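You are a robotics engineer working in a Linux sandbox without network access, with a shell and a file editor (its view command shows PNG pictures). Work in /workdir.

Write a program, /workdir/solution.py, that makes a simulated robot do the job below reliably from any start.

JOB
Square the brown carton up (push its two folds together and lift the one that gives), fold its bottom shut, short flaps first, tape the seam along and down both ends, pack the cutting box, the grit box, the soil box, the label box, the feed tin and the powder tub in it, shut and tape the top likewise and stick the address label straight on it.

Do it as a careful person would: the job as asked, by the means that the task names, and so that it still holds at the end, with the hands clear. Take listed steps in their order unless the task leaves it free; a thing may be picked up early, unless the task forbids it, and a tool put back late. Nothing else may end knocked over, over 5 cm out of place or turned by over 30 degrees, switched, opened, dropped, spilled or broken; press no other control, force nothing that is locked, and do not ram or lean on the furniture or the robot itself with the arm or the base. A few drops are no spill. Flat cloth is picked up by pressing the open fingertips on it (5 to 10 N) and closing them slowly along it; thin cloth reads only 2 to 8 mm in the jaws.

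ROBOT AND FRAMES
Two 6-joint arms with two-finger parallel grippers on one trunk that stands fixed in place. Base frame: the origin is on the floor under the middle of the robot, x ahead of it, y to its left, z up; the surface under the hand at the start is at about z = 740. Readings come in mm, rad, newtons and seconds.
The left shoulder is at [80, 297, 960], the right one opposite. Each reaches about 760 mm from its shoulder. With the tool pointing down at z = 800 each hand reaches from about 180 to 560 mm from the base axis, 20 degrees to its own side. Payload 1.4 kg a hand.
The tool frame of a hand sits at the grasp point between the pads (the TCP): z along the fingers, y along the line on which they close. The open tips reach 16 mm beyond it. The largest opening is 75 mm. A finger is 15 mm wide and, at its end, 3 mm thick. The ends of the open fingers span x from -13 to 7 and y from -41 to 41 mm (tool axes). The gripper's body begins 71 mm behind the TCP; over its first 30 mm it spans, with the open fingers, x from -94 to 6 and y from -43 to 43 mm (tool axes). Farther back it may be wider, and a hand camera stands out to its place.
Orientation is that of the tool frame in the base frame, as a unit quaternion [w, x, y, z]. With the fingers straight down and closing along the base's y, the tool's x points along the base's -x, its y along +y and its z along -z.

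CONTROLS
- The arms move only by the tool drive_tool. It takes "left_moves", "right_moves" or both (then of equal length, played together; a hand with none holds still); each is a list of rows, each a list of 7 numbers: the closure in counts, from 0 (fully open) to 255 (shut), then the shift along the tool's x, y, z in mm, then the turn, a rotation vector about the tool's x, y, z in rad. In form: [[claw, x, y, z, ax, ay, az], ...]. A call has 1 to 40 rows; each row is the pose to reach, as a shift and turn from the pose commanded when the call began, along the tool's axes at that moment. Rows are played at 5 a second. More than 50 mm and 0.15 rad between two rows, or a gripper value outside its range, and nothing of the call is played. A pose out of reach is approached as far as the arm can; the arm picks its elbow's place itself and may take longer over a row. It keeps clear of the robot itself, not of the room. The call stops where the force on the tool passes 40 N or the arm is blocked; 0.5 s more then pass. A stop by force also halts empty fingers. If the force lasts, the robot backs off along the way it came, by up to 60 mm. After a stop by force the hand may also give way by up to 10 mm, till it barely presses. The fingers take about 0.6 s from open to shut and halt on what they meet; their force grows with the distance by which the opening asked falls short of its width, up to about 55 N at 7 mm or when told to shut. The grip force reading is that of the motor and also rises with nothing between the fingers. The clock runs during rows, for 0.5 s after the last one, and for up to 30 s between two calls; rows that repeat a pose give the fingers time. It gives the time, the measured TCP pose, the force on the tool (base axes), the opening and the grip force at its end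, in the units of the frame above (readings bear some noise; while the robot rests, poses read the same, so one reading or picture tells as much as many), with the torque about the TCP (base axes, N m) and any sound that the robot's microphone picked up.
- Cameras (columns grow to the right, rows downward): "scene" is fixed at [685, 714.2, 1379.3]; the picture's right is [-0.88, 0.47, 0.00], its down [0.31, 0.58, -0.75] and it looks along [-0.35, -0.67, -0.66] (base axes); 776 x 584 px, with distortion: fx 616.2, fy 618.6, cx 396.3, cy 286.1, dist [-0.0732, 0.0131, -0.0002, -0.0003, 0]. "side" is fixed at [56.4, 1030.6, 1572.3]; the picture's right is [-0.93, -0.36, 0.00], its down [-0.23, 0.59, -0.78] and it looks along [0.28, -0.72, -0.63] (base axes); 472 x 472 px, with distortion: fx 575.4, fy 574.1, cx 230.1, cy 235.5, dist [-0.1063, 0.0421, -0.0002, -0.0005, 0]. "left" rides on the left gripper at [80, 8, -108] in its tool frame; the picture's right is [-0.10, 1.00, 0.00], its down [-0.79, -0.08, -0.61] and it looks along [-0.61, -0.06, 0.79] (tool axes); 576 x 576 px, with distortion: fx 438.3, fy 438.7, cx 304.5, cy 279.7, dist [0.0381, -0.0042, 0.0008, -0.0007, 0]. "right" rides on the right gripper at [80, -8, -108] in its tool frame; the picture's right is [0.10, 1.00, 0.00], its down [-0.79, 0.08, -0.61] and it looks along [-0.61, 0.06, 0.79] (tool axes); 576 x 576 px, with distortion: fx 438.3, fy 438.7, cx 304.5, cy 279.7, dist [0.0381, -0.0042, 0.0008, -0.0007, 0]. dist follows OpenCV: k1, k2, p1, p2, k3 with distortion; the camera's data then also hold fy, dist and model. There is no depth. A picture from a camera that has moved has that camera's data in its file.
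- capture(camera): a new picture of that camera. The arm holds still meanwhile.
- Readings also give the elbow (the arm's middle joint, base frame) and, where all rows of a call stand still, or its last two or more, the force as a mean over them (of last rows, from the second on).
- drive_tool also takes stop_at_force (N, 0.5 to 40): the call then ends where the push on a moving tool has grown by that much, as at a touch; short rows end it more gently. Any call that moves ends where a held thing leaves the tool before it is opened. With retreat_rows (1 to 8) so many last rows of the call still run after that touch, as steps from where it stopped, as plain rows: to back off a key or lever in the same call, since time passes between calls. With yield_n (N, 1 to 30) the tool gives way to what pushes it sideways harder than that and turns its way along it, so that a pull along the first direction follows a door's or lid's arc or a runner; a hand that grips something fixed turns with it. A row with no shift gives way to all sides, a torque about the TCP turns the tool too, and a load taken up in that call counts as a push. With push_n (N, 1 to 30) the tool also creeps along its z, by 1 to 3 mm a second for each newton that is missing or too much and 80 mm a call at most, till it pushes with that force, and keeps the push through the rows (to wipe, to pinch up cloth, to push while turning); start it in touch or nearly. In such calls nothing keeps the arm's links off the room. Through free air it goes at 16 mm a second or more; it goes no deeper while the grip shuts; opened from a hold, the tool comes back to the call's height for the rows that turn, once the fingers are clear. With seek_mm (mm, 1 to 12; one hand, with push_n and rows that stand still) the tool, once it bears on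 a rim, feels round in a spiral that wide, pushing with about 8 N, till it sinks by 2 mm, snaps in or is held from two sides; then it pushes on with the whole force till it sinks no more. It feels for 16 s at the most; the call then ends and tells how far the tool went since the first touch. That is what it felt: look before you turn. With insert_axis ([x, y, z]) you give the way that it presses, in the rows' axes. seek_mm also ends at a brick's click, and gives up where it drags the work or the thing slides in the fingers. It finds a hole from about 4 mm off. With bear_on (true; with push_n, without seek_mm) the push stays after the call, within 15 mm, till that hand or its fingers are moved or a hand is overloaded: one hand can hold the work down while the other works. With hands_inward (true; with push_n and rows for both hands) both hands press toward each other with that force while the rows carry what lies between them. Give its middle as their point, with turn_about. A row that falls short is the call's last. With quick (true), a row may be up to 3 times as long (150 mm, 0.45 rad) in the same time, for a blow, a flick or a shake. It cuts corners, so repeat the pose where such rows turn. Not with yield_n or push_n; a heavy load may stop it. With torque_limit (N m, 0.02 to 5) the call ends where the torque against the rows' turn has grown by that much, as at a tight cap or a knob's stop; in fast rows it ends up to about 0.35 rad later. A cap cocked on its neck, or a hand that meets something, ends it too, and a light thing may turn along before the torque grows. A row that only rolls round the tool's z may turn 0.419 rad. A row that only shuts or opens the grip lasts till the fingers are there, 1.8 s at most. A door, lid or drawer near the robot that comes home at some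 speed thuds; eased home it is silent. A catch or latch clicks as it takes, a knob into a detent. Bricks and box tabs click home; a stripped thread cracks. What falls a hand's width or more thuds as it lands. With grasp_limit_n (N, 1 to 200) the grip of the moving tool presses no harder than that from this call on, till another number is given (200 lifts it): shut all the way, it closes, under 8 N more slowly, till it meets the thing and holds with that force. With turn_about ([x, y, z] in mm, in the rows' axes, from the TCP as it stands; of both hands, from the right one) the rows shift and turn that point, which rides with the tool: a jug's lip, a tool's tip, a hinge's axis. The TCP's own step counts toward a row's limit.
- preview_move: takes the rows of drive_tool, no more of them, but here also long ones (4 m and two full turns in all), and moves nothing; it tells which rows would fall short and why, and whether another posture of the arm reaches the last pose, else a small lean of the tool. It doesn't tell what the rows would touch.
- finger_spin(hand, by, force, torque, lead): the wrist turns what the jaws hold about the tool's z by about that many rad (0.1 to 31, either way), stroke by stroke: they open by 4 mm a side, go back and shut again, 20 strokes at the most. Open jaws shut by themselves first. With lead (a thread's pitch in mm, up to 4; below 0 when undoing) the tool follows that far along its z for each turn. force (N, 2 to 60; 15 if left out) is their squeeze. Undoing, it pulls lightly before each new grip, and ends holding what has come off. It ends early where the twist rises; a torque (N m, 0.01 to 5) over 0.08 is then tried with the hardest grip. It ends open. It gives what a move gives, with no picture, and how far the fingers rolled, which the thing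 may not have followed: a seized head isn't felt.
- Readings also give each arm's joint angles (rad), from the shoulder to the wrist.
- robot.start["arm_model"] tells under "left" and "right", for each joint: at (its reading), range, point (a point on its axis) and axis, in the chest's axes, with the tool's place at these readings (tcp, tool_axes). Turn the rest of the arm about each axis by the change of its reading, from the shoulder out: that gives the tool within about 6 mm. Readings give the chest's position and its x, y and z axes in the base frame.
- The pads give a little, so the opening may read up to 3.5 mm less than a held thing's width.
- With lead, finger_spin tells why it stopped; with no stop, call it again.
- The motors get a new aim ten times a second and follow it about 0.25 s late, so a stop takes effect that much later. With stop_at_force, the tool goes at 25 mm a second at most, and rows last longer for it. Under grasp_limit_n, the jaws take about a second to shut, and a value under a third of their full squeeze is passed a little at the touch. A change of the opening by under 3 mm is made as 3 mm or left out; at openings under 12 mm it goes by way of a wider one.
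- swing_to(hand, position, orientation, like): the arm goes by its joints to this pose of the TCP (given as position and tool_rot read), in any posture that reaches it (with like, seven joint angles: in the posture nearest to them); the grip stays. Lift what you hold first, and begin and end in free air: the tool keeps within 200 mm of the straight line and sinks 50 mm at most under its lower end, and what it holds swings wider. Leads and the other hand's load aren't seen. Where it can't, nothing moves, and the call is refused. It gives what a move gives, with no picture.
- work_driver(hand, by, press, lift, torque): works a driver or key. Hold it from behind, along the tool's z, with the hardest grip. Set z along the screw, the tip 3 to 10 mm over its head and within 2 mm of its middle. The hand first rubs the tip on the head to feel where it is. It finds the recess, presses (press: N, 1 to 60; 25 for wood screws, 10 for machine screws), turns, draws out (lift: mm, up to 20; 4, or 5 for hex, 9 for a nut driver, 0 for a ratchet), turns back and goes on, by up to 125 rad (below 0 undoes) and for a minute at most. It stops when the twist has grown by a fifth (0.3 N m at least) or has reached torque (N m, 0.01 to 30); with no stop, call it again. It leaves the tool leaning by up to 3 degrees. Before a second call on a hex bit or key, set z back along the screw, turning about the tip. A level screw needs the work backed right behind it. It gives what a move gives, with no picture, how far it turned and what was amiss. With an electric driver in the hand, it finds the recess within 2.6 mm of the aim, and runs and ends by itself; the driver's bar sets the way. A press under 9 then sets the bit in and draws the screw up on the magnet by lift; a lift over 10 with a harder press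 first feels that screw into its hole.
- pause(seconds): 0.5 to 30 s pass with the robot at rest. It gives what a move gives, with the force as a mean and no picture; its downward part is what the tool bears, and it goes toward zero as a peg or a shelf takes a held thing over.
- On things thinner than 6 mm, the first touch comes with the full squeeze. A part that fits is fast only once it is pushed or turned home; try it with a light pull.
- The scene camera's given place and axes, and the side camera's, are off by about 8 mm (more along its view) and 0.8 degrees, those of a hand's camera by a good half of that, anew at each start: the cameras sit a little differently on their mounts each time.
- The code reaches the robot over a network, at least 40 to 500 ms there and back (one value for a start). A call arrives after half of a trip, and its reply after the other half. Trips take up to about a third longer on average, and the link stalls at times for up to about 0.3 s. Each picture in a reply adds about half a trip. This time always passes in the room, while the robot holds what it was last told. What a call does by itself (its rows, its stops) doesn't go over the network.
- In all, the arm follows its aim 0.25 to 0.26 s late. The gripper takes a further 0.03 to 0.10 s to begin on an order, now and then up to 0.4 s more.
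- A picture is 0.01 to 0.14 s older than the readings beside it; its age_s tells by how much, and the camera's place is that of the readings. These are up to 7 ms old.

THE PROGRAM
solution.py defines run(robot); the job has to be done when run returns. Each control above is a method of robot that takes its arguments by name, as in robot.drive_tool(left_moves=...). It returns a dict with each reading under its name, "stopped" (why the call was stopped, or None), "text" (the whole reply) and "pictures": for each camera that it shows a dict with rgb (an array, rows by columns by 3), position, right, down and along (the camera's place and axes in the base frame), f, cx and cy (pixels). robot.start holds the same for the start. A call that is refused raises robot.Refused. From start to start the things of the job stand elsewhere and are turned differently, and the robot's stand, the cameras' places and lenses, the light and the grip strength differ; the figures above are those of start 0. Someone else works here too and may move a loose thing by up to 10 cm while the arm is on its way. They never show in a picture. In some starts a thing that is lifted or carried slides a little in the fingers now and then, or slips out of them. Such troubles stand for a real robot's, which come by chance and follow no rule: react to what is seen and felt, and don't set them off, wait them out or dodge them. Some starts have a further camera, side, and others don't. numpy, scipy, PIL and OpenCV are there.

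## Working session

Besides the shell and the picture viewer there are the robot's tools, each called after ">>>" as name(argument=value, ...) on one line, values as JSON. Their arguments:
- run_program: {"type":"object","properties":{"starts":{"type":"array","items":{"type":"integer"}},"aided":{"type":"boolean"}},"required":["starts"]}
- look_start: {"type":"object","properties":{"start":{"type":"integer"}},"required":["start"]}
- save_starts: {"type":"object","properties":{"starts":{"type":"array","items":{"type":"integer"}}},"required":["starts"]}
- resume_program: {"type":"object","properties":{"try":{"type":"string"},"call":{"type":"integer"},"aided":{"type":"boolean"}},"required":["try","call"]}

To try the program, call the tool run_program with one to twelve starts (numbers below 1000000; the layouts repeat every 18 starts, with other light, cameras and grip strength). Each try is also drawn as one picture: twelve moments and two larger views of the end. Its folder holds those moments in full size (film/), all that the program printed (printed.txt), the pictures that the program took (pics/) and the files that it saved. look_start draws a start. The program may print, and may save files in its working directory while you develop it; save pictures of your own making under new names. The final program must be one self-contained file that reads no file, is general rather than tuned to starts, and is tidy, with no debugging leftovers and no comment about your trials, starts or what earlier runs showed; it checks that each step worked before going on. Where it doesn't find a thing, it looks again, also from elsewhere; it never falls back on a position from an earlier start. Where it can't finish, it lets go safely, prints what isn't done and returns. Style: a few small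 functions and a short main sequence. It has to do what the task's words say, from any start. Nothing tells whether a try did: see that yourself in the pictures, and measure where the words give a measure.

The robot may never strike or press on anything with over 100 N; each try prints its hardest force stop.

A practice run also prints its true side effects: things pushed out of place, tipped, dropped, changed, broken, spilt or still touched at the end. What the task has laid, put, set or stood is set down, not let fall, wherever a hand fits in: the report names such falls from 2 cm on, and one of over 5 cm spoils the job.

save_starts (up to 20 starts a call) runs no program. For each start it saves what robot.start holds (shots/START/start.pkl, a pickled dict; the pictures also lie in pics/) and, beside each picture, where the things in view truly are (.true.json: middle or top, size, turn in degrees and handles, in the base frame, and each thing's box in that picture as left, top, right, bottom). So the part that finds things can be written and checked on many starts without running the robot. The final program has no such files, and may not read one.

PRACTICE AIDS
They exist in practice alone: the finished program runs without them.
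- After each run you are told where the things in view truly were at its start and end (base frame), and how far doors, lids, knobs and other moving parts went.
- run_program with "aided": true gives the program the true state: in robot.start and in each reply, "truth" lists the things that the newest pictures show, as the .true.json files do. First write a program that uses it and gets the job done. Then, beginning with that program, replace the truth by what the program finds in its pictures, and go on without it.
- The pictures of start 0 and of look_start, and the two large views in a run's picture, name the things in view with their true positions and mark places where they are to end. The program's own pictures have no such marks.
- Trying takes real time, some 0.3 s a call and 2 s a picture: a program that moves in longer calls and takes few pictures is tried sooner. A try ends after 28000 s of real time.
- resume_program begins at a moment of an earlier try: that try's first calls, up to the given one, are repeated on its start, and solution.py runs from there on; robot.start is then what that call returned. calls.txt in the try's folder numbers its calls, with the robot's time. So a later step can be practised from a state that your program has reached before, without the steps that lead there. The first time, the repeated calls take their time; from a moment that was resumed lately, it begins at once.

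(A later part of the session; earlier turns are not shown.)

```bash
cd /workdir; cat src/g_turn.py src/h_shut.py
```

```text
# ---------------------------------------------------------------- turning the carton between both hands

def work_spot(scene, room):
    """A level frame, y along the seam, where the carton stands free and the hands reach it well."""
    spots = A(list(itertools.product(range(372, 443, 10), range(-100, 1, 10), range(130, 147, 4))), float)
    frames = pose(spots * (1, 1, 0), turn(Z, spots[:, 2] - 90))
    cost = norm((spots - (412, -60, 138)) / (15, 25, 5)) ** 2 + crowding(frames, rim(A([90, 125])), room, 35) / 3
    cost += crowding(frames, [(a, b, 0) for a in (-25, 25) for b in (-160, 150)], room, 22) / 3
    return frames[(cost + (np.maximum(0, 95 - scene.on_table(pos(frames))) / 8) ** 2).argmin()]


def somersault(carton, place, degrees):
    """Stages from a carton on the table to one turned head over heels that stands at a place (a level frame, y along the seam)."""
    stages = [carton]
    level = pose(pos(carton.T), axes(Z, np.cross(carton.T[:3, 0] * np.sign(carton.T[1, 0]), Z)))
    own = ori(level).T @ ori(carton.T)
    parts = np.linspace(0, 1, int(abs(degrees) / 22) + 1)
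    for part, lift in [(p, 28) for p in parts] + [(1, -1)]:
        frame = between(level, place, part)
        now = carton.but(T=pose(pos(frame) * (1, 1, 0), ori(frame) @ turn(Y, part * degrees) @ own))
        lowest = min(b.T[2, 3] - np.abs(b.T[2, :3]) @ b.half for b in now.panels())
        stages.append(now.but(T=moved(now.T, (TABLE + lift - lowest) * Z)))
    return stages


def level_frame(carton):
    """The frame on the table under the carton whose y runs along the seam."""
    return pose(pos(carton.T) * (1, 1, 0), axes(Z, np.cross(seam_of(carton), Z)))


def end_paths(rig, frames, room):
    """Paths and directions for shut fingertips that come to bear with one outer edge on the end walls, on the y axis of each frame."""
    paths, ways = {}, {}
    for arm in rig.arms:
        ways[arm] = -arm.side * frames[:, :3, 1]
        places = pos(frames) - (LENGTH / 2 + CARD) * ways[arm]
        liking = [pointing(w, 40) + (np.maximum(0, .6 - np.abs(ORIENTATIONS[:, :, 1] @ w)) / .04) ** 2 for w in ways[arm]]
        stages = [(p, 10 * w, room + [box(T, (380, LENGTH + 2 * CARD, 380))], like) for p, w, T, like in zip(places, ways[arm], frames, liking)]
        near = (places[0] - 20 * ways[arm][0], .01 * ways[arm][0], *stages[0][2:])
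        paths[arm] = fingertip_path(rig, arm, [near] + stages, 8)
    return paths, ways


def carry(rig, carton, place, room, plan, squeeze, degrees=0):
    """Takes the carton between the fingertips of both hands to a place, turning it about its seam on the way.

    The plan's rows are the part of the way, the fingertips' place across the seam and their height.
    """
    plan = A(plan, float)
    frames = between(level_frame(carton), place, plan[:, 0])
    paths, ways = end_paths(rig, frames @ pose(plan[:, 1:2] * X + (TABLE + plan[:, 2:]) * Z), room)
    forces = {arm: squeeze * way for arm, way in ways.items()}
    for arm, path in paths.items():
        arm.width, arm.point = 0, TIP
        rig.travel(arm, path[0], room + carton.panels())
    paths = at_stage(paths, slice(1, None))
    rig.move({arm: moved(path[0], -7 * ways[arm][0]) for arm, path in paths.items()}, speed=50)
    rig.settle(*rig.arms, within=1.5, tries=2)
    rig.move(at_stage(paths, [0, 0]), {arm: [0 * Z, f[0]] for arm, f in forces.items()}, speed=30, rest=2)
    lead = dict.fromkeys(paths, 0)
    for i, frame in list(enumerate(frames))[1:]:
        rig.move({arm: moved(path[i], lead[arm]) for arm, path in paths.items()}, at_stage(forces, i), speed=50)
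        if sum(arm.ahead @ ways[arm][i] for arm in paths) > 25:
            break
        misses, seam = A([arm.ahead + lead[arm] for arm in paths]), frame[:3, 1]
        misses -= np.outer((misses - misses.mean(0)) @ seam, seam)
        lead = {arm: lead[arm] - .6 * miss for arm, miss in zip(paths, misses)}
    rig.move({arm: [moved(arm.aim, -4 * ways[arm][-1]), moved(arm.aim, 25 * (Z - ways[arm][-1]))] for arm in paths}, dict.fromkeys(paths, 0 * Z), speed=60)
    T = place @ inv(frames[0]) @ carton.T
    return resting(carton.but(T=pose(pos(T), turn(place[:3, 1], degrees) @ ori(T))))


def stand_up(rig, carton, place, room):
    """Pinches the upper flap at its left edge, with the right hand as a stop across from it, and stands the tube on end."""
    left, right = rig.arms
    stages = somersault(carton, place, 90)
    k = 1 if carton.T[2, 1] > 0 else 3
    F = carton.flap(k)
    side = np.sign(F[1, 1])
    choices = A(list(itertools.product((50, 58, 66), range(-20, 21, 10), (0, 6, 12))), float)
    tilts = np.r_[1, np.linspace(1, 0, len(stages) - 2), 0]
    paths = A([c.flap(k) @ pose(side * (LENGTH / 2 - 11) * Y + choices[:, :1] * Z, turn(X, side * choices[:, 1])
                                @ turn(Z, -side * tilt * choices[:, 2]) @ axes(-side * Y, -Z)) for c, tilt in zip(stages, tilts)])
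    costs = A([rig.strain(left, T, room, width=26, partner=False, point=np.zeros(3)) for T in (*paths, paths[0] @ pose(-35 * Z))])
    best = (costs.max(0) + norm((choices - (66, 0, 0)) / (16, 20, 9)) ** 2).argmin()
    path, way = paths[:, best], -side * F[:3, 1]
    note('cost', 'pinch', costs[:, best].max())  # DEV
    edge, bulge = apply(F, (-12, -side * (LENGTH / 2 + 2), 55)), (-way @ ORIENTATIONS @ SHANK.T).max(1)
    stop = fingertip_path(rig, right, [(edge, -5 * way, room + carton.panels(), pointing(-Z, 20) + (np.maximum(0, bulge - 8) / 2) ** 2)])[0]
    left.width, left.point, right.width, right.point = 26, np.zeros(3), 0, TIP
    rig.travel(right, moved(stop, 35 * way), room + carton.panels())
    rig.travel(left, moved(path[0], -45 * way), room + carton.panels())
    rig.move({left: moved(path[0], -38 * way), right: moved(stop, 4 * way)}, speed=40)
    rig.settle(left, right, within=1.5, tries=2)
    rig.move({left: path[0], right: stop}, {left: 5 * way, right: -5 * way}, speed=35)
    rig.grip(left, 0)
    rig.move({left: path[0], right: moved(stop, 50 * way + 20 * Z)}, {left: 0 * Z, right: 0 * Z})
    park(rig, right, room + carton.panels())
    left.weight, left.centre = 1.3, apply(inv(path[0]), pos(carton.T))
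    for i in range(1, len(stages) - 1):
        rig.move({left: path[i]}, speed=100)
    left.weight = 0
    rig.move({left: path[-1]}, speed=40, rest=2)
    rig.grip(left, 26)
    rig.move({left: moved(path[-1], -45 * path[-1][:3, 2])}, speed=60)
    return resting(stages[-1].folded({upper_flaps(stages[-1])[0][0]: 16}))


def bring(rig, scene, within, spot=None):
    """Slides the standing carton until it is near enough to a spot, its own if none is given."""
    spot = scene.spot if spot is None else spot
    for _ in range(3):
        now, height = level_frame(scene.carton), min(scene.carton.T[2, 3] - TABLE + 15, 115)
        if norm(pos(now) - pos(spot)) < within and apart(ori(now), ori(spot)) < within / 3:
            return
        plan = [(part, 0, height) for part in (0, .5, .9, 1, 1)]
        see_carton(rig, scene, [carry(rig, scene.carton, spot, scene.room(), plan, 9 if scene.packed else 6)], corner=10)


def shear(rig, carton, room, past):
    """Pinches two flaps of the standing tube from above and shifts them till its corner is past square, and back."""
    stages, (shorts, longs) = [carton.but(corner=c) for c in np.r_[np.linspace(carton.corner, past, 4), (past + 91) / 2, 91]], upper_flaps(carton)
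    ways = A(list(itertools.product(range(-60, 61, 30), range(-60, 61, 10), (0, 180))), float)
    pinches, paths = pose(ways[:, :1] * Y + (FLAP - 3) * Z, turn(X, ways[:, 1]) @ axes(-Z, Y) @ turn(Z, ways[:, 2])), {}
    for arm, ks in [(rig.left, longs[1:]), (rig.right, (longs[0], shorts[1]))] * 2:
        arm.width, arm.point = 30, np.zeros(3)
        options = A([np.concatenate([c.flap(k) @ pinches for k in ks]) for c in stages])
        partner = paths.get(rig.other(arm), [False] * len(stages))
        costs = [rig.strain(arm, moved(T, lift * Z), room + c.panels(), partner=other) for c, T, other in zip(stages, options, partner) for lift in (0, 38)]
        costs = np.max(costs, 0) + np.tile(norm(ways[:, :2] / (60, 40)) ** 2, len(ks))
        note('cost', 'shear', costs.min(), (costs.argmin() // len(ways), *ways[costs.argmin() % len(ways)]))  # DEV
        paths[arm] = options[:, costs.argmin()]
    for arm, path in paths.items():
        rig.travel(arm, moved(path[0], 38 * Z), room + carton.panels())
    rig.settle(*paths, within=2, tries=2)
    rig.move(at_stage(paths, 0), speed=50)
    rig.move(at_stage(paths, 0), widths=dict.fromkeys(paths, 0), rest=3)
    rig.move(at_stage(paths, slice(1, 4)), speed=40, rest=3)
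    rig.move(at_stage(paths, slice(4, None)), speed=40, rest=2)
    rig.move(at_stage(paths, -1), widths=dict.fromkeys(paths, 30), rest=1)
    rig.move({arm: moved(arm.aim, 38 * Z) for arm in paths}, speed=60)
    return stages[-1]


def true_up(rig, scene):
    """Squares the standing tube again, since one that is askew collapses under a push on its ends."""
    for past in (97, 103, 136, 136):
        carton = scene.carton
        if abs(carton.corner - 90) < 4.5 or carton.flaps.max() > 35:
            return
        see_carton(rig, scene, [shear(rig, carton, scene.room(), 136 if carton.corner < 70 else past if carton.corner < 90 else 88), carton], corner=15, flaps=8)
    raise Failed('the standing carton does not stay square')


def stand_on_end(rig, scene):
    if scene.carton.corner < 84:
        square_up(rig, scene)
    standing = stand_up(rig, scene.carton, scene.spot @ pose(14 * Y), scene.room())
    if see_carton(rig, scene, [standing, scene.carton], corner=8, flaps=12).T[2, 2] < .5:
        raise Failed('the carton still lies on its side')


# Lifted by its near side, the carton swings on to the far one; lifted low by its open end, it swings on to its bottom.
LAYING_OVER = (0, -62, 141), (.4, -54, 168), (.8, -40, 195), (1, -25, 216), (1, -20, 216), (1, -12, 182), (1, 5, 150)
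RIGHTING = (0, -43, 52), (.3, -43, 76), (.7, -38, 98), (1, -32, 110), (1, -30, 100), (1, -30, 90)


def tape_on_top(shots, carton):
    top = level_frame(carton) @ pose((TABLE + HEIGHT + FLAP) * Z)
    return fit(shots, lambda n: [outline('tape', top @ flat_pose(n, 0), (48, LENGTH), 6)], (0, 0, 0), (15, 0, 5), (1, 1, .5), (7, 4))[1] > .15


def see_turned(rig, scene, expected):
    """Finds the carton with its bottom taped; if it stands, the tape tells which end is up."""
    carton = see_carton(rig, scene, expected, flaps=10)
    if abs(carton.T[2, 2]) > .5 and tape_on_top(scene.shots, carton) != (carton.T[2, 2] > 0):
        other_way = resting(carton.but(T=pose(pos(carton.T), turn(seam_of(carton), 180.) @ ori(carton.T)), flaps=expected[0].flaps))
        carton = fit_carton(scene.shots, [other_way], 20, 5, flaps=10) or other_way
    scene.carton = resting(carton.folded(dict.fromkeys(range(4), 90)))


def turn_over(rig, scene):
    for attempt in range(5):
        carton = scene.carton
        if carton.T[2, 2] < -.5:
            return
        plan, squeeze = (LAYING_OVER, 9) if carton.T[2, 2] > .5 else (RIGHTING, 8 - attempt)
        see_turned(rig, scene, [carry(rig, carton, scene.spot, scene.room(), plan, squeeze, 90), carton])
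    raise Failed('the carton does not come upright')


# ---------------------------------------------------------------- folding an end shut

HOLDING = -17 * Z
SHANK = A([(x, side * np.interp(d, (0, 16, 36, 51), (3, 6, 9, 15)), 16 - d) for d in range(0, 52, 4) for side in (-1, 1)
           for x in (6, np.interp(d, (0, 16, 36, 51), (-8, -17, -30, -48)))]) - TIP


def flap_stages(arm, carton, ks, k, plan, room, turns=ORIENTATIONS):
    """Stages for a fingertip on flap k while the flaps ks follow a plan of (bend, distance from the crease, force, offset)."""
    stages = []
    for bend, radius, force, offset in plan:
        now = carton.folded({j: bend + carton.flaps[j] * np.interp(bend, (45, 90), (1, 0)) * (carton.flaps[j] < 30) for j in ks})
        F = now.flap(k)
        place = apply(F, (CARD / 2, offset * np.sign(F[1, 1]), radius))
        out, _, up = np.moveaxis(ori(F).T @ turns @ SHANK.T, 1, 0)
        sunk = np.where(up < FLAP - radius + 4, -out, 0).max(1)
        frames = links(arm.hand, joints(arm.hand, placed(place, turns, TIP))[0])
        creep = 1000 * (torques(frames, place, F[:3, 0]) * torques(frames, place, F[:3, 2])) @ (1 / STIFFNESS + GIVE)
        liking = (np.maximum(0, sunk - 5) / 2) ** 2 + (angle(turns[:, :, 2], -F[:3, 0] - .5 * Z) / 60) ** 2 + (creep / 1.2) ** 2
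        if not force:
            liking += 30 * (joints(arm.hand, placed(place + 15 * Z + 18 * F[:3, 0], turns, TIP))[1] < .08)
        stages.append((place, -(force + .01) * F[:3, 0], room + now.panels(), liking))
    return stages


def close_in(rig, paths, stages):
    """Brings shut fingertips to the start of their paths, last from outside and above."""
    for arm, path in paths.items():
        arm.width, arm.point = 0, TIP
        rig.travel(arm, moved(path[0], 15 * Z - 18 * unit(stages[arm][1][1])), stages[arm][0][2])
    rig.move({arm: path[0] for arm, path in paths.items()}, speed=60)
    rig.settle(*paths, within=2.5, tries=2)


def press_along(rig, paths, stages, steps):
    """Takes the fingertips through these of their stages, pressing harder where one falls behind."""
    extra = dict.fromkeys(paths, 0)
    for i in steps:
        forces = {arm: stages[arm][i][1] + extra[arm] * unit(stages[arm][i][1]) for arm in paths}
        rig.move(at_stage(paths, i), forces, speed=60)
        for arm in paths:
            lag = -arm.ahead @ unit(forces[arm]) - 5
            extra[arm] = np.clip(extra[arm] + .2 * lag, 0, 9)
            if lag > 40:
                raise Failed('a flap does not give')


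def seam_of(carton):
    """The level direction of the seam, toward the left."""
    return unit(carton.T[:3, 0] * (1, 1, 0)) * np.sign(carton.T[1, 0])


def upper_flaps(carton):
    """The numbers of the upper end's flaps: the short ones left and right, the long ones near and far."""
    end = 0 if carton.T[2, 2] > 0 else 4
    return ([end + k for k in ((0, 2) if carton.T[1, 0] > 0 else (2, 0))],
            [end + k for k in ((3, 1) if carton.T[0, 1] > 0 else (1, 3))])


def fold_short_flaps(rig, carton, room, bend):
    """Both hands press the short flaps in past flat and hold them there until the creases have set."""
    ks = upper_flaps(carton)[0]
    plan = [(*p, 0) for p in ((-16, 64, 0), (0, 64, 2), (20, 64, 4), (45, 64, 4.5), (70, 64, 5), (95, 62, 5), ((95 + bend) / 2, 58, 4), (bend, 54, 3.5))]
    stages = {arm: flap_stages(arm, carton, ks, k, plan, room) for arm, k in zip(rig.arms, ks)}
    paths = {}
    for arm in rig.arms * 2:
        paths[arm] = fingertip_path(rig, arm, stages[arm], partner=paths.get(rig.other(arm)))
    close_in(rig, paths, stages)
    press_along(rig, paths, stages, range(1, len(plan)))
    rig.wait(5)
    rig.move(at_stage(paths, [6, 5, 4, 3, 2, 1]), dict.fromkeys(paths, 0 * Z), speed=90)
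    return carton.folded({k: bend - 50 for k in ks})


def bridge(carton):
    """The left hand laid along the far side of the seam, so that its fingertips and its camera hold both short flaps down."""
    seam = seam_of(carton)
    tip = pos(carton.T) - 78 * seam + 34 * np.cross(seam, Z) + (HEIGHT / 2 - 16) * Z
    return placed(tip, axes(-sin(51) * seam - cos(51) * Z, -Z), (6, 0, 16))


def long_flap_paths(rig, carton, room, bridged):
    """Stages and paths of the right hand on the near flap and of the left, with its jaws level and across the seam, on the far one."""
    (left, right), ks = rig.arms, upper_flaps(carton)[1]
    plan = [(*p, 30) for p in ((-16, 72, 0), (0, 72, 2), (20, 72, 5), (45, 71, 6), (68, 68, 6), (90, 64, 7))]
    turns = level_jaws(times(turn(Z, A([45, 60, 75, 90, 105, 120, 135])), seam_of(carton)), np.arange(-50, 51, 10))
    stages = {left: flap_stages(left, carton, ks, ks[1], plan, room, turns), right: flap_stages(right, carton, ks, ks[0], plan, room)}
    paths = {left: fingertip_path(rig, left, stages[left], 3, None, turns)}
    beside = [bridge(carton)] * 4 + list(paths[left][4:]) if bridged else paths[left]
    paths[right] = fingertip_path(rig, right, stages[right], partner=beside)
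    paths[left] = fingertip_path(rig, left, stages[left], 3, paths[right][[4, 4, 4, 4, 4, 5]] if bridged else paths[right], turns)
    return stages, paths


def fold_long_flaps(rig, carton, room, bridged, hold_at):
    """Both hands fold the long flaps; then the left spreads its fingers over the seam, so far along it, and holds them alone."""
    left, right = rig.arms
    left.width = right.width = 0
    stages, paths = long_flap_paths(rig, carton, room, bridged)
    if bridged:
        over = bridge(carton)
        close_in(rig, {right: paths[right]}, stages)
        rig.travel(left, moved(over, 70 * Z), room + carton.panels())
        rig.settle(left, within=2, tries=2)
        left.point = A([58., 4, -49])
        rig.move({left: over}, {left: -9 * Z}, speed=50, rest=2)
        press_along(rig, {right: paths[right]}, stages, (1, 2, 3))
        rig.move({left: moved(over, 110 * Z)}, {left: 0 * Z})
        press_along(rig, {right: paths[right]}, stages, (4,))
        close_in(rig, {left: paths[left]}, stages)
        press_along(rig, {left: paths[left]}, stages, (1, 2, 3, 4))
    else:
        close_in(rig, paths, stages)
        press_along(rig, paths, stages, (1, 2, 3, 4))
    press_along(rig, paths, stages, (5,))
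    seam = seam_of(carton)
    far = np.cross(seam, Z)
    rig.move({left: left.aim, right: [right.aim] + [moved(right.aim, -80 * seam)] * 2},
             {left: -10 * Z, right: [-5 * Z, -5 * Z - 3 * seam, -10 * Z]}, speed=60)
    width = 48 / abs(left.aim[:3, 1] @ far)
    over = placed(pos(carton.T) + TOP * Z + hold_at * seam, ori(left.aim), leading_edge(ori(left.aim), -Z) * (1, 0, 1))
    rig.move({left: [left.aim, over, over]}, {left: [-4 * Z, -4 * Z + 3 * unit(pos(over) - pos(left.aim)), HOLDING]}, speed=40, widths={left: [0, width, width]})
    rig.move({right: [right.aim, moved(right.aim, 30 * Z - 40 * right.aim[:3, 2])]}, {right: 0 * Z})
    return carton.folded({k: 90 for pair in upper_flaps(carton) for k in pair})
```

```bash
cd /workdir; cat src/i_tape.py; cat dev/aid.py dev/show.py
```

```text
# ---------------------------------------------------------------- the tape gun
# Its frame lies in its middle: x from the handle toward the roller, y toward the roll and the blade, z along the roller.

ROLLER, ROLLER_AT, HANDLE = 12., A([141.5, -50.5, 0]), 23.
GUN_WEIGHT, GUN_BALANCE = 4.7, A([26.5, -2.5, 0])
GUN_BALLS = A([(141.5, -50.5, z, 13) for z in (-17, 17)] + [(39.5 + 28 * cos(a), 7.5 + 28 * sin(a), 0, 33) for a in range(0, 360, 60)]
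              + [(106.5, -38.5, 0, 28)] + [(x, -17.5, 0, 18) for x in (-88, -114, -140)])
TAPING_GRIP = pose((-45.5, -17.5, -2), turn(Y, -10) @ axes(-Z, X))
SHIFTING_WAYS = A(list(itertools.product(range(-48, 33, 8), (0, 180))), float)
SHIFTING_GRIPS = pose((-63.5, -17.5, -2), turn(Y, SHIFTING_WAYS[:, 0]) @ DOWN @ turn(Z, SHIFTING_WAYS[:, 1]))


def sight_gun(rig, T, spread):
    """The gun's frame as the hand's camera sees its roll, given how far it may have slid and turned in the jaws from T."""
    arm, shot = rig.right, rig.shoot('right')

    def slid(n):
        return pose(n[..., :3], turn(Y, n[..., 3])) @ T
    numbers, quality = fit([shot], lambda n: roll_outlines(arm.T @ slid(n), 24), np.zeros(4), spread, (1, 1, 1.5, 2.5), (5, 3, 2, 1.3, 1))
    note('gun', numbers, 100 * quality)  # DEV
    if quality < .2:
        raise Failed('the tape gun does not sit in the hand as it should')
    return slid(numbers)


def take_gun(rig, scene, grip):
    """Tells whether the right hand has got the gun."""
    arm = rig.right
    if not grasp(rig, scene, arm, GUN, grip, HANDLE, 200):
        return False
    if grip is TAPING_GRIP:
        arm.sighted = sight_gun(rig, inv(arm.hold), (5, 5, 5, 0))
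    arm.load = list(np.c_[apply(inv(grip), GUN_BALLS[:, :3]), GUN_BALLS[:, 3]])
    arm.weight, arm.centre = GUN_WEIGHT, apply(inv(grip), GUN_BALANCE)
    scene.home = scene.things[GUN].T if scene.home is None else scene.home
    rig.move({arm: moved(arm.aim, 25 * Z)}, speed=60)
    return True


def check_gun(rig):
    """Allows for a gun that has slid in the jaws since it was last sighted."""
    arm, before = rig.right, rig.right.sighted
    arm.sighted = sight_gun(rig, before, (10, 0, 0, 20))
    arm.hold = arm.hold @ before @ inv(arm.sighted)
    arm.point = apply(inv(arm.hold), ROLLER_AT)


def leave_gun(rig, scene, place):
    arm, at = rig.right, place @ rig.right.hold
    arm.point = np.zeros(3)
    rig.travel(arm, moved(at, 25 * Z), scene.boxes(GUN), speed=130)
    rig.move({arm: moved(at, 3 * Z)}, speed=60)
    arm.weight, arm.load = 0, []
    rig.move({arm: moved(at, -Z)}, speed=30, rest=2)
    let_go(rig, arm, 60)
    rig.move({arm: moved(at, -60 * at[:3, 2])})
    scene.things[GUN].T = place


def handy_place(rig, scene, zone):
    """A place outside the zone where the gun lies so that the hand can take it for taping."""
    gun, room = scene.things[GUN], scene.room(GUN)
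    places = flat_pose(A(list(itertools.product(range(300, 561, 20), range(-580, -379, 20), range(10, 81, 5))), float), gun.T[2, 3])
    free = (clearance(apply(places[:, None], GUN_BALLS[:, :3]), room + zone, table=False) - GUN_BALLS[:, 3]).min(1)
    cost = (np.maximum(0, 20 - free) / 6) ** 2 + norm(pos(places) - pos(gun.T)) / 60 + apart(ori(places), ori(gun.T)) / 50
    cost += (np.maximum(0, 45 - scene.on_table(apply(places, pos(TAPING_GRIP)))) / 8) ** 2
    for grip in (TAPING_GRIP, SHIFTING_GRIPS[8]):
        cost += rig.strain(rig.right, places @ grip, room, width=60, partner=False, point=np.zeros(3))
    note('cost', 'handy', cost.min())  # DEV
    return places[cost.argmin()]


def plan_gun_shift(rig, scene, place):
    """A grip on the gun and a place as far toward the given one as that grip gets it."""
    now, room, parts = scene.things[GUN].T, scene.boxes(GUN), A([1, .75, .5, .3])
    frames, costs = between(now, place, np.r_[0, parts]), []
    for T in frames:
        poses = moved(T @ SHIFTING_GRIPS, A([0, 55])[:, None, None] * Z)
        free = (clearance(apply(T, GUN_BALLS[:, :3]), room, table=False) - GUN_BALLS[:, 3]).min()
        costs.append(reach_costs(rig, rig.right, poses, room + [box(T @ pose((40, 7, 0)), (100, 100, 44))], 60).max(0) + 30 * (free < 0))
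    costs = np.maximum(costs[0], costs[1:]) + 20 * (1 - parts[:, None]) + np.abs(SHIFTING_WAYS) @ (1 / 24, 1 / 90)
    i, k = np.unravel_index(costs.argmin(), costs.shape)
    note('cost', 'gun', costs.min(), (100 * parts[i], *SHIFTING_WAYS[k]))  # DEV
    return SHIFTING_GRIPS[k], frames[i + 1]


def shift_gun(rig, scene, place, within=20):
    for _ in range(7):
        now = scene.things[GUN].T
        if norm(pos(now) - pos(place)) < within and apart(ori(now), ori(place)) < within / 2:
            return
        grip, goal = plan_gun_shift(rig, scene, place)
        if take_gun(rig, scene, grip):
            leave_gun(rig, scene, goal)
            see_thing(rig, scene, GUN)
    raise Failed('the tape gun does not come to its place')


def draw_gun(rig, scene):
    """Takes the gun for taping, after laying it ready again if it has been moved."""
    for _ in range(4):
        shift_gun(rig, scene, scene.handy, 28)
        if take_gun(rig, scene, TAPING_GRIP):
            return
    raise Failed('the tape gun cannot be taken')


END = LENGTH / 2 + CARD + ROLLER


def roller_path(rig, carton, *plan):
    """Hand poses for rows of the roller's place along the seam, its height over the top and the gun's slope."""
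    way, (run, rise, slope) = seam_of(carton), A(plan, float).T[..., None]
    places = pos(carton.T) + run * way + (TOP + ROLLER + rise) * Z
    return pose(places, axes(np.cross(Z, way), -cos(slope) * way - sin(slope) * Z)) @ pose(-ROLLER_AT) @ rig.right.hold


def roll(rig, carton, *plan, along=0, down=0):
    """Takes the roller along a plan with a push along the seam or down, which the left hand braces."""
    left, right, way = *rig.arms, seam_of(carton)
    brace = left.force[2] * (Z + along / 27 * way)
    for T in roller_path(rig, carton, *plan):
        if rig.move({right: T, left: left.aim}, {right: along * way - down * Z, left: brace}, speed=45) not in (None, SHORT, CROWDED):
            raise Failed('the tape gun is held up')


def start_tape(rig, carton):
    """Presses the tape's end on the right wall and draws it up over the edge; gives the carton where the wall was felt."""
    way = seam_of(carton)
    for push in (5, 6.5, 8):
        roll(rig, carton, (-END - 20, -57, 84))
        rig.settle(rig.right, within=2, tries=2)
        rig.heard.clear()
        roll(rig, carton, (-END - 2, -57, 84))
        roll(rig, carton, (-END, -57, 84), along=push)
        gap = rig.right.ahead @ way
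        note('wall', gap)  # DEV
        if abs(gap) > 22:
            raise Failed('the carton is not where it was seen')
        felt = carton.but(T=moved(carton.T, .7 * gap * way))
        roll(rig, felt, (-END, -30, 84), along=push)
        if 'rip' in rig.heard:
            roll(rig, felt, (-END, -14, 84), along=push)
            roll(rig, felt, (-END - 3, -6, 82), (-END - 1, 7, 80), (-END + 25, 5, 78))
            return felt
        note('no rip')  # DEV
        roll(rig, carton, (-END - 12, -30, 84))
    raise Failed('the tape does not catch')


def hand_over(rig, carton, room, slope):
    """Moves the left hand from the seam to the far flap, out of the gun's way."""
    left, way, boxes = rig.left, seam_of(carton), room + carton.panels()
    passing = roller_path(rig, carton, (30, 0, slope + 10), (80, 0, slope), (END, 4, slope), (END + 12, -57, slope))
    stages = [(pos(carton.T) + TOP * Z + 45 * way + 52 * np.cross(way, Z), -15 * Z, boxes, pointing(-Z, 35))] * 5
    aside = fingertip_path(rig, left, stages, 1000, [rig.right.aim, *passing])[0]
    rig.move({left: [left.aim, moved(left.aim, 20 * Z)]}, {left: 0 * Z})
    left.width = 0
    rig.travel(left, moved(aside, 20 * Z), boxes)
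    rig.move({left: [aside, aside]}, {left: [0 * Z, HOLDING]}, speed=60)


def lay_strip(rig, carton, room):
    """Rolls tape up the right end, along the seam and down the left end. Tells whether it went in one piece."""
    left, right = rig.arms

    def easiest_of(*rows, partner):
        costs = rig.strain(right, roller_path(rig, carton, *rows), room, -6 * Z, partner=partner) + np.arange(len(rows)) / 2
        note('cost', 'roll', costs.min(), rows[costs.argmin()])  # DEV
        return rows[costs.argmin()]
    carton = start_tape(rig, carton)
    slope = easiest_of(*[(END, -57, s) for s in (36, 42, 48)], partner=False)[2]
    roll(rig, carton, (-END + 25, 0, 78), easiest_of((-40, 0, 65), (-40, 0, 72), (-45, 0, 78), (-60, 0, 78), (-75, 0, 78), partner=left.aim), down=6)
    hand_over(rig, carton, room, slope)
    roll(rig, carton, (30, 0, slope + 10), (80, 0, slope), (END - 18, 0, slope), down=6)
    roll(rig, carton, (END - 16, 4, slope), (END + 6, 5, slope), (END + 6, -26, slope))
    roll(rig, carton, (END, -26, slope), (END, -64, slope), along=-5)
    note('wall', right.ahead @ seam_of(carton), right.ahead[2], ' '.join(rig.heard))  # DEV
    whole = 'snap' not in rig.heard
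    roll(rig, carton, (END + 14, -64, slope))
    rig.move({left: [left.aim, moved(left.aim, 30 * Z + 60 * np.cross(seam_of(carton), Z))]}, {left: 0 * Z})
    roll(rig, carton, (END + 25, -40, 60), (END + 25, 60, 65))
    return whole and 'snap' in rig.heard


def tape_seam(rig, scene, carton):
    """Tapes the seam while the left hand, which bears on it, holds the carton; lays another strip if one breaks."""
    left, right = rig.arms
    hold, width, room = left.aim, left.width, scene.room(GUN)
    for _ in range(3):
        rig.travel(right, roller_path(rig, carton, (-END - 20, -57, 84))[0], room + carton.panels(), rest=1)
        check_gun(rig)
        if not left.force.any():
            left.width = width
            rig.travel(left, moved(hold, 25 * Z), room + carton.panels())
            rig.move({left: [hold, hold]}, {left: [0 * Z, HOLDING]}, speed=60)
        whole = lay_strip(rig, carton, room)
        park(rig, left, scene.boxes(GUN))
        if whole:
            return
        note('strip broke')  # DEV
    raise Failed('the tape keeps breaking')


def taped(shots, carton):
    """Whether tape lies on both sides of the seam, all along it and down both ends, wherever the pictures show these."""
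    way = seam_of(carton)
    spots = [(run * way + TOP * Z, Z) for run in range(-105, 106, 42)] + [(side * (END - ROLLER) * way + (TOP - 25) * Z, side * way) for side in (-1, 1)]
    best = np.full((len(spots), 2), np.nan)
    for shot in shots:
        tape = np.where(shades(shot)[3], np.nan, colour_map(shot, 'tape'))
        for i, (spot, out) in enumerate(spots):
            points = pos(carton.T) + spot + np.outer((-8, 8), np.cross(way, Z))
            if angle(pos(shot.T) - points[0], out) < 75:
                best[i] = np.fmax(best[i], ndimage.map_coordinates(tape, shot.project(points).T[::-1], order=1, cval=np.nan))
    note('tape', np.nan_to_num(best, nan=.5), carton, shots)  # DEV
    return not (best < .4).any()


def fold_in(rig, scene):
    """Folds the short flaps of the upper end."""
    true_up(rig, scene)
    bring(rig, scene, 20)
    true_up(rig, scene)
    see_carton(rig, scene, [fold_short_flaps(rig, scene.carton, scene.room(), 122 if scene.packed else 150)], flaps=20)


def tape_is_seen(rig, scene):
    """Whether the pictures just taken, and more from other sides, show the seam taped."""
    carton = scene.carton
    right_end = pos(carton.T) - LENGTH / 2 * seam_of(carton)
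    shots = scene.shots + [look(rig, rig.right, right_end, 300, scene.boxes(), 120)]
    with contextlib.suppress(Failed):
        return seek(rig, scene, 'tape', pos(carton.T), lambda shots: taped(shots, carton), shots)


def seal(rig, scene):
    """Folds the long flaps of the upper end and tapes them."""
    longs = upper_flaps(scene.carton)[1]
    if scene.carton.flaps[longs].min() > 80 and tape_is_seen(rig, scene):
        return
    bridged = bool(scene.packed) and scene.carton.flaps[longs].max() < 25
    shut = fold_long_flaps(rig, scene.carton, scene.room(), bridged, 65 if scene.packed else 15)
    carton = see_carton(rig, scene, [shut] + [shut.folded({k: 10}) for k in longs], [rig.right], shift=40)
    if carton.flaps[longs].min() < 80:
        raise Failed('a long flap is not down')
    scene.carton = sprung = carton.folded(dict.fromkeys(longs, 48))
    draw_gun(rig, scene)
    tape_seam(rig, scene, carton)
    leave_gun(rig, scene, scene.things[GUN].T)
    if see_carton(rig, scene, [carton, sprung]).flaps[longs].min() < 80 or not tape_is_seen(rig, scene):
        raise Failed('the seam is not taped')
# practice helpers
import resource,copy
LOG=Record(rig=None,gauge=np.eye(4),line=[],keep=True,quiet=False,verbose=False,flaps=0,corner=0)
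def out(*a):
    flush(); print(*a)
def flush():
    if LOG.line: builtins.print('    '+' '.join(LOG.line)); LOG.line=[]
import builtins
def print(*a,**k):
    if LOG.line: l=LOG.line; LOG.line=[]; builtins.print('    '+' '.join(l))
    builtins.print(*a,**k)
def ints(v): return ' '.join(f'{x:.0f}' for x in np.ravel(v)).replace('-0','0')
_call=Rig.call
def call(s,name,**k):
    s.n=getattr(s,'n',0)+1; r=_call(s,name,**k); s.last=r; LOG.rig=s
    for t in r.get('truth',[]) if r.get('pictures') else []: s.__dict__.setdefault('truth',{})[t['name'].replace('brown carton ','')]=dict(t,n=s.n,clock=s.clock)
    if name=='drive_tool':
        extra=[l for l in r['text'].split('\n') if not l.startswith(('left_','right_','chest','clock','stops so far','left joints','right joints'))]
        for l in [l for l in extra if l.replace(', rip','')!='heard: rip']: LOG.quiet or LOG.line.append(f'<{s.n} '+(l.replace('heard: ','')[:26] if l.startswith('heard') else re.sub(r'out of reach, approached as far as the arm can: row.*?: |; short.*|the force on the tool passed its limit | \(the readings.*|; the commanded.*','',l)[:80])+'>')
    return r
Rig.call=call
TRUE={GUN:'green tape gun',FEEDER:'address label'}
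def true_numbers(rig,name):
    t=rig.truth.get(TRUE.get(name,name))
    if not t: return None
    T=pose(t['centre'],turn(Z,float(t['yaw'])+90*(name==FEEDER)))
    if name==FEEDER: T=T@inv(LABEL_AT)
    return getattr(rig,'gauge',np.eye(4))@T
def truth_of(s):
    import json; t={}
    for f in glob.glob(f'/workdir/shots/{s}/pics/*.true.json'): t.update({x['name'].replace('brown carton ',''):x for x in json.load(open(f))['things']})
    return t
def truth_carton(t):
    th=[v['now'] if k!='back wall' else 180-v['now'] for k,v in t.items() if k.endswith('wall')]
    c=Carton(pose(),np.mean(th) if th else 2); P=[];Q=[]
    for k,n in enumerate(('right','back','left','front')):
        key=n+' wall' if n!='front' else 'brown carton'
        if key in t: P.append(pos(c.wall(k))); Q.append(t[key]['centre'])
        for j,e in ((k,'bottom'),(k+4,'top')):
            if f'{n} {e} flap' in t:
                v=t[f'{n} {e} flap']; c.flaps[j]=v['now']; P+=[pos(c.flap(j)),apply(c.flap(j),43*Z)]; Q+=[v['pivot'],v['centre']]
    P,Q=A(P),A(Q); R=Rotation.align_vectors(Q-Q.mean(0),P-P.mean(0))[0].as_matrix(); c.T=pose(Q.mean(0)-R@P.mean(0),R); return c
def true_carton(rig,shoot=False):
    if shoot: [rig.shoot(c) for c in rig.fixed]
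    last=max(v.get('clock',0) for v in rig.truth.values()); t={k:v for k,v in rig.truth.items() if v.get('clock',0)>last-(.1 if shoot else 9)}; c=truth_carton(t)
    for j in range(8):
        k=('right','back','left','front')[j%4]+(' bottom flap',' top flap')[j//4]
        if k not in t and k in rig.truth: c.flaps[j]=rig.truth[k]['now']
    c.T=getattr(rig,'gauge',np.eye(4))@c.T; return c
def slim(shots):
    o=[]
    for s in shots:
        c=copy.copy(s); c.__dict__={k:v for k,v in vars(s).items() if k not in('spots','looks')}; c.rgb=cv2.imencode('.png',s.rgb)[1]; o.append(c)
    return o
def fat(shots):
    for s in shots: s.rgb=cv2.imdecode(s.rgb,1)
    return shots
def keep(kind,shots,**d):
    rig=LOG.rig
    if LOG.keep and len(shots)<20: pickle.dump(Record(shots=slim(shots),**d),open(f'/workdir/dev/looks/{rig.tag}_{rig.n:04}_{kind}.pkl','wb'))
def note(kind,*a):
    rig=LOG.rig
    if rig is None: return
    has=bool(getattr(rig,'truth',None)) and hasattr(rig,'gauge')
    try:
        if kind=='cost':
            if a[1]>4 or LOG.verbose or len(a)>2 or a[0][-1]=='>': LOG.line.append(f'{a[0]}:{a[1]:.0f}'+(f'({ints(a[2])})' if len(a)>2 else ''))
        elif kind=='thing':
            name,n,q,shots=a; T=true_numbers(rig,name) if has else None
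            e=[0,0,0] if T is None else [*(n[:2]-pos(T)[:2]),0 if SIZES[name][0]==SIZES[name][1] else (n[2]-heading(T[:3,0])+90)%180-90]
            if len(shots)<20 and (np.abs(e).max()>2.5 or q<.22 or LOG.verbose): LOG.line.append(f'[{name[:7]} {rig.n} e{ints(e)} q{100*q:.0f}/{len(shots)}]')
            keep('thing',shots,name=name,found=n,quality=q,true=T)
        elif kind=='carton':
            c,guess,q,shots=a; t=true_carton(rig) if has else c; up=slice(0,4) if c.T[2,2]>0 else slice(4,8); lyingc=abs(c.T[2,2])<.5
            e=norm(pos(c.T)-pos(t.T))>4 or apart(ori(c.T),ori(t.T))>1.5 or q<.55; g=norm(pos(guess.T)-pos(t.T))>9 or apart(ori(guess.T),ori(t.T))>4
            if not(e or g or LOG.verbose or not has): LOG.line.append(f'c{rig.n}'+(f'({ints(pos(t.T)[:2])} h{heading(t.T[:3,0])%180:.0f} k{t.corner:.0f}'+('' if lyingc else f' f{ints(t.flaps[up])}')+')' if abs(t.flaps-LOG.flaps).max()>6 or abs(t.corner-LOG.corner)>6 else '')); LOG.flaps,LOG.corner=t.flaps,t.corner
            else: out(f'  c{rig.n} at {ints(pos(t.T)[:2])} h{heading(t.T[:3,0])%180:.0f} k{t.corner:.0f}'+(f' f[{ints(t.flaps)}]' if t.corner>20 else '')+f' | guess {ints((pos(guess.T)-pos(t.T)))} r{apart(ori(guess.T),ori(t.T)):.0f} | seen {ints(pos(c.T)-pos(t.T))} r{apart(ori(c.T),ori(t.T)):.0f} k{c.corner-t.corner:.0f}'+('' if lyingc else f' f[{ints((c.flaps-t.flaps)[up])}]')+f' q{100*q:.0f}/{len(shots)}')
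            keep('carton',shots,found=c,guess=guess,quality=q,true=t)
        elif kind=='tape':
            LOG.line.append(f'[tape '+' '.join(''.join(str(min(9,int(10*v))) for v in r) for r in a[0])+']'); keep('tape',a[2],carton=a[1])
        elif kind=='label':
            LOG.line.append(f'[label {ints(a[0])} q{100*a[1]:.0f}]'); keep('label',a[2],found=a[0],quality=a[1])
        elif kind=='grip':
            if abs(a[1]-a[2])>3.5: LOG.line.append(f'[grip {a[0]} {a[1]:.0f}/{a[2]:.0f}]')
        else: LOG.line.append(f'[{kind} '+' '.join(ints(x) if not isinstance(x,str) else x for x in a)+']')
    except Exception as e: out('note failed',kind,repr(e))
def stamp(r): return f"{r.get('clock',0):.2f}_{r['left_position'][0]:.1f}_{r['right_position'][0]:.1f}"
def save(rig,scene,i,**more):
    if 'left_position' not in rig.last or 'clock' not in rig.last: rig.wait(.5)
    d={k:v for k,v in vars(rig).items() if k not in('robot','last','shots')}; pickle.dump((d,scene,i,more),open(f'/workdir/dev/states/{rig.tag}_{i}_{rig.n}_{stamp(rig.last)}.pkl','wb'))
def load(robot,pat=None):
    fs=sorted(glob.glob(f'/workdir/dev/states/{pat or "*"}.pkl'),key=os.path.getmtime)[::-1]; num=lambda s:A(s.split('_')[-3:],float)
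    f=fs[0] if pat else min(fs,key=lambda f:norm(num(f[:-4])-num(stamp(robot.start))))
    if not pat: print('=== load',os.path.basename(f),stamp(robot.start))
    d,scene,i,more=pickle.load(open(f,'rb')); rig=Rig.__new__(Rig); rig.__dict__.update(d); rig.robot=robot; rig.heard=set(); rig.errors={n:rig.error[k] for n,k in SLOTS.items()}; [(setattr(a,'error',rig.errors[a.hand]),a.__dict__.setdefault('held',None)) for a in rig.arms]
    if not hasattr(scene,'fixtures'): scene.fixtures=[scene.board,box(pose((400,min(scene.home[1,3]-265 if scene.home is not None else -650,-650)-200,1100)),(1600,400,1200))]; scene.handy=scene.things[GUN].T
    if robot: rig.take(robot.start); rig.last=robot.start
    LOG.rig=rig; return rig,scene,i
def begin(robot):
    if robot.start.get('clock',0)>0: return load(robot)
    rig=Rig(robot); rig.truth={t['name'].replace('brown carton ',''):dict(t,n=0) for t in robot.start.get('truth',[])}
    cam=robot.start['pictures']['scene']['position']; rig.tag=f'{int(round(cam[0]*10))}'
    scene=find_things(rig); c=pos(scene.carton.T)
    lay=int(np.argmin([norm(A(truth_of(i).get('brown carton',{'centre':[0]*3})['centre'])[:2]+[0,-85]-c[:2])+sum(norm(A(truth_of(i)[n]['centre'])-pos(scene.things[n].T)) if n in truth_of(i) else 15 for n in GOODS) for i in range(18)]))
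    rig.tag=f'{lay:02}-{rig.tag}'
    if rig.truth:
        names=[n for n in SIZES if true_numbers(rig,n) is not None and n!=FEEDER]; f=A([pos(scene.things[n].T) for n in names]+[c]); t=A([pos(true_numbers(rig,n)) for n in names]+[pos(true_carton(rig).T)]); f[:,2]=t[:,2]=0
        R=Rotation.align_vectors(f-f.mean(0),t-t.mean(0))[0].as_matrix(); rig.gauge=pose(f.mean(0)-R@t.mean(0),R); worst=norm(apply(rig.gauge,t)-f).max()
    else: worst=0
    out(f'=== {rig.tag} cams {rig.fixed} y{cam[1]:.0f} worst {worst:.0f} near {scene.near:.0f}'); return rig,scene,0
def play(robot,stop=99,retry=True):
    t0=time.time(); rig,scene,first=begin(robot)
    try:
        for i,step in list(enumerate(STEPS))[first:stop]:
            save(rig,scene,i); out(f'{i} {step.__name__} @{rig.n}'); persist(rig,scene,step) if retry else step(rig,scene)
        save(rig,scene,min(stop,len(STEPS)))
        if stop>=len(STEPS): clear_hands(rig,scene)
        out('DONE',end:='')
    except Failed as e: out('FAILED',rig.n,repr(e))
    finally: out(f'  end @{rig.n} sim {rig.clock:.0f} real {time.time()-t0:.0f} cpu {time.process_time():.0f} mem {resource.getrusage(0).ru_maxrss//1024}')
    return rig,scene
def snap(rig,c):
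    p=rig.shoot(c); rig.__dict__.setdefault('shots',[]).append(p); return p
def sheet(ps,cols=4,h=400,name='a'):
    ims=[np.ascontiguousarray((p.rgb if hasattr(p,'rgb') else p)[...,::-1]) for p in ps]; ims=[cv2.resize(i,(i.shape[1]*h//i.shape[0],h),interpolation=cv2.INTER_AREA) for i in ims]
    rows=[np.hstack(ims[i:i+cols]) for i in range(0,len(ims),cols)]; w=max(r.shape[1] for r in rows)
    cv2.imwrite(f'/workdir/pics/{name}.png',np.vstack([np.pad(r,((0,0),(0,w-r.shape[1]),(0,0))) for r in rows]))
def drawn(shot,*sets):
    im=shot.rgb.copy()
    for bs,col in sets:
        for b in bs:
            P=shot.project(apply(b.T,A(list(itertools.product((-1,1),repeat=3)))*b.half)); cv2.polylines(im,[cv2.convexHull(np.int32(P.clip(-3000,3000)))],True,col)
    return im
def looks(pat):
    for f in sorted(glob.glob(f'/workdir/dev/looks/{pat}.pkl')):
        d=pickle.load(open(f,'rb')); fat(d.shots); d.file=os.path.basename(f)[:-4]; yield d
def brief(rig,tag='',*arms):
    out(f'{tag} [{rig.n}]',' | '.join(f"{a.hand[0]} {ints(apply(a.T,a.point))} e{ints(apply(a.T,a.point)-apply(a.aim,a.point))} r{apart(ori(a.T),ori(a.aim)):.0f} F{ints(a.felt)} w{a.opening:.0f}" for a in arms or rig.arms))
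def dirs(p): return [(int(heading(T[:3,2])),int(angle(T[:3,2],-Z)),int(heading(T[:3,0]))) for T in p]
def dataset(pat="*",k=0,n=1):
    for f in sorted(glob.glob(f"/workdir/dev/set/{pat}.pkl"))[k::n]: yield pickle.load(open(f,'rb'))
def trace(cams=(),split=True,when=lambda rig:True):
    """prints the state after every stage of every move"""
    _move=Rig.move
    def move(s,paths,forces=None,widths=None,**k):
        n=max(len(np.reshape(p,(-1,4,4))) for p in paths.values())
        if not when(s) or (n>9 and not forces): return _move(s,paths,forces,widths=widths,**k)
        for i in range(n) if split else [None]:
            pick=lambda d,sh:d and {a:(v if i is None else np.broadcast_to(v,(n,)+sh)[i]) for a,v in d.items()}
            r=_move(s,pick(paths,(4,4)),pick(forces,(3,)),widths=pick(widths,()),**k)
            t=true_carton(s,True); [snap(s,c) for c in cams]
            brief(s,f'{ints(pos(t.T))} h{heading(t.T[:3,0])%180:.0f} k{t.corner:.0f}'+(f' f[{ints(t.flaps[:4] if t.T[2,2]>0 else t.flaps[4:])}]' if abs(t.T[2,2])>.5 else ''),*paths)
            if r: return r
    Rig.move=move
def gun_state(rig,tag=''):
    rig.shoot('scene'); t=rig.truth['green tape gun']; G=inv(rig.right.T@inv(rig.right.hold))@rig.gauge
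    c,h=apply(G,t['centre']),apply(G,t['handles'][0]); out(f'  {tag} @{rig.n} t{rig.clock:.0f} gun {ints(c)} handle {ints(h)} droop {np.degrees(np.arctan2(h[2]-c[2],c[0]-h[0])):.1f} tilt {t.get("tilt")} w{rig.right.opening:.1f} f{rig.last.get("right_grasp_force")}'+('' if t['n']==rig.n else ' old'))
def held_trace():
    """after each move with a load: where the thing truly is in the hand"""
    _move=Rig.move; import lib; _grasp=lib.grasp
    def grasp(rig,scene,arm,name,*a): LOG.held=name; return _grasp(rig,scene,arm,name,*a)
    lib.grasp=grasp
    def move(s,paths,*a,**k):
        arms=[x for x in paths if x.load and LOG.held!=GUN]
        try: return _move(s,paths,*a,**k)
        finally:
            for arm in arms:
                s.shoot(arm.hand); t=s.truth.get(LOG.held); G=arm.T@inv(arm.hold)
                LOG.line.append(f"{{{s.n} z{G[2,3]-740:.0f} w{arm.opening:.0f} "+(f"{ints(apply(inv(G)@s.gauge,t['centre']))} t{t.get('tilt',0):.0f}/{angle(G[:3,2],Z):.0f}" if t and t['n']==s.n else '?')+'}')
    Rig.move=move
import glob,re,sys
for f in sorted(glob.glob('/workdir/dev/log*.txt')):
    s=open(f).read()
    s=re.sub(r'\[tape( [5-9]{2}){8}\]','[T]',s); s=re.sub(r'\[gun [^\]]*\] ?',lambda m:m[0] if max(map(abs,map(int,m[0].strip('[] ').split()[1:5])))>6 else '',s)
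    s=re.sub(r' ?c\d+(\([^)]*\))?(?= |\n)(?! at)','',s); s=re.sub(r' ?\b\w+>?:\d(\([^)]*\))?(?= |\n)','',s); s=re.sub(r' ?\[[a-z ]+ \d+ e-?[0-5] -?[0-5] -?[0-5] q\d+/\d+\]','',s)
    s=re.sub(r'  c\d+ at[^\n]*seen -?[0-3] -?[0-3] -?[0-4] r[01] [^\n]*\n',lambda m:'' if max(map(abs,map(int,re.search(r'guess (\S+) (\S+)',m[0]).groups())))<25 else m[0],s)
    s=re.sub(r'(left|right) hand the arm would meet the (other arm|robot.s body)',lambda m:m[1][0]+('-arm' if 'other' in m[2] else '-body'),s)
    s=re.sub(r'(\[ahead [^\]]*\] ?){5}',lambda m:m[0] if max(abs(int(x)) for x in re.findall(r'(-?\d+)\]',m[0]))>10 else '',s); s=re.sub(r'(\[(align|board)[^\]]*\] ?)|c55 at.*\n|\[wall -?\d( -?\d+ rip)?\] ?|<\d+ snap> ?| real.*|roll:\d+\(136 -57 48\)| cams| y-?\d+ worst','',s)
    s=re.sub(r'((<\d+ [lr]-\w+> ?){3})(<\d+ [lr]-\w+> ?)+',r'\1.. ',s); s=re.sub(r'\] \[feel','',s)
    s=re.sub(r'\n(\d+) \w+ @',r' |\1@',s); s=re.sub(r'\n? {2,}',' ',s); s=re.sub(r'\n\s*\n','\n',s); print(s.strip())
```

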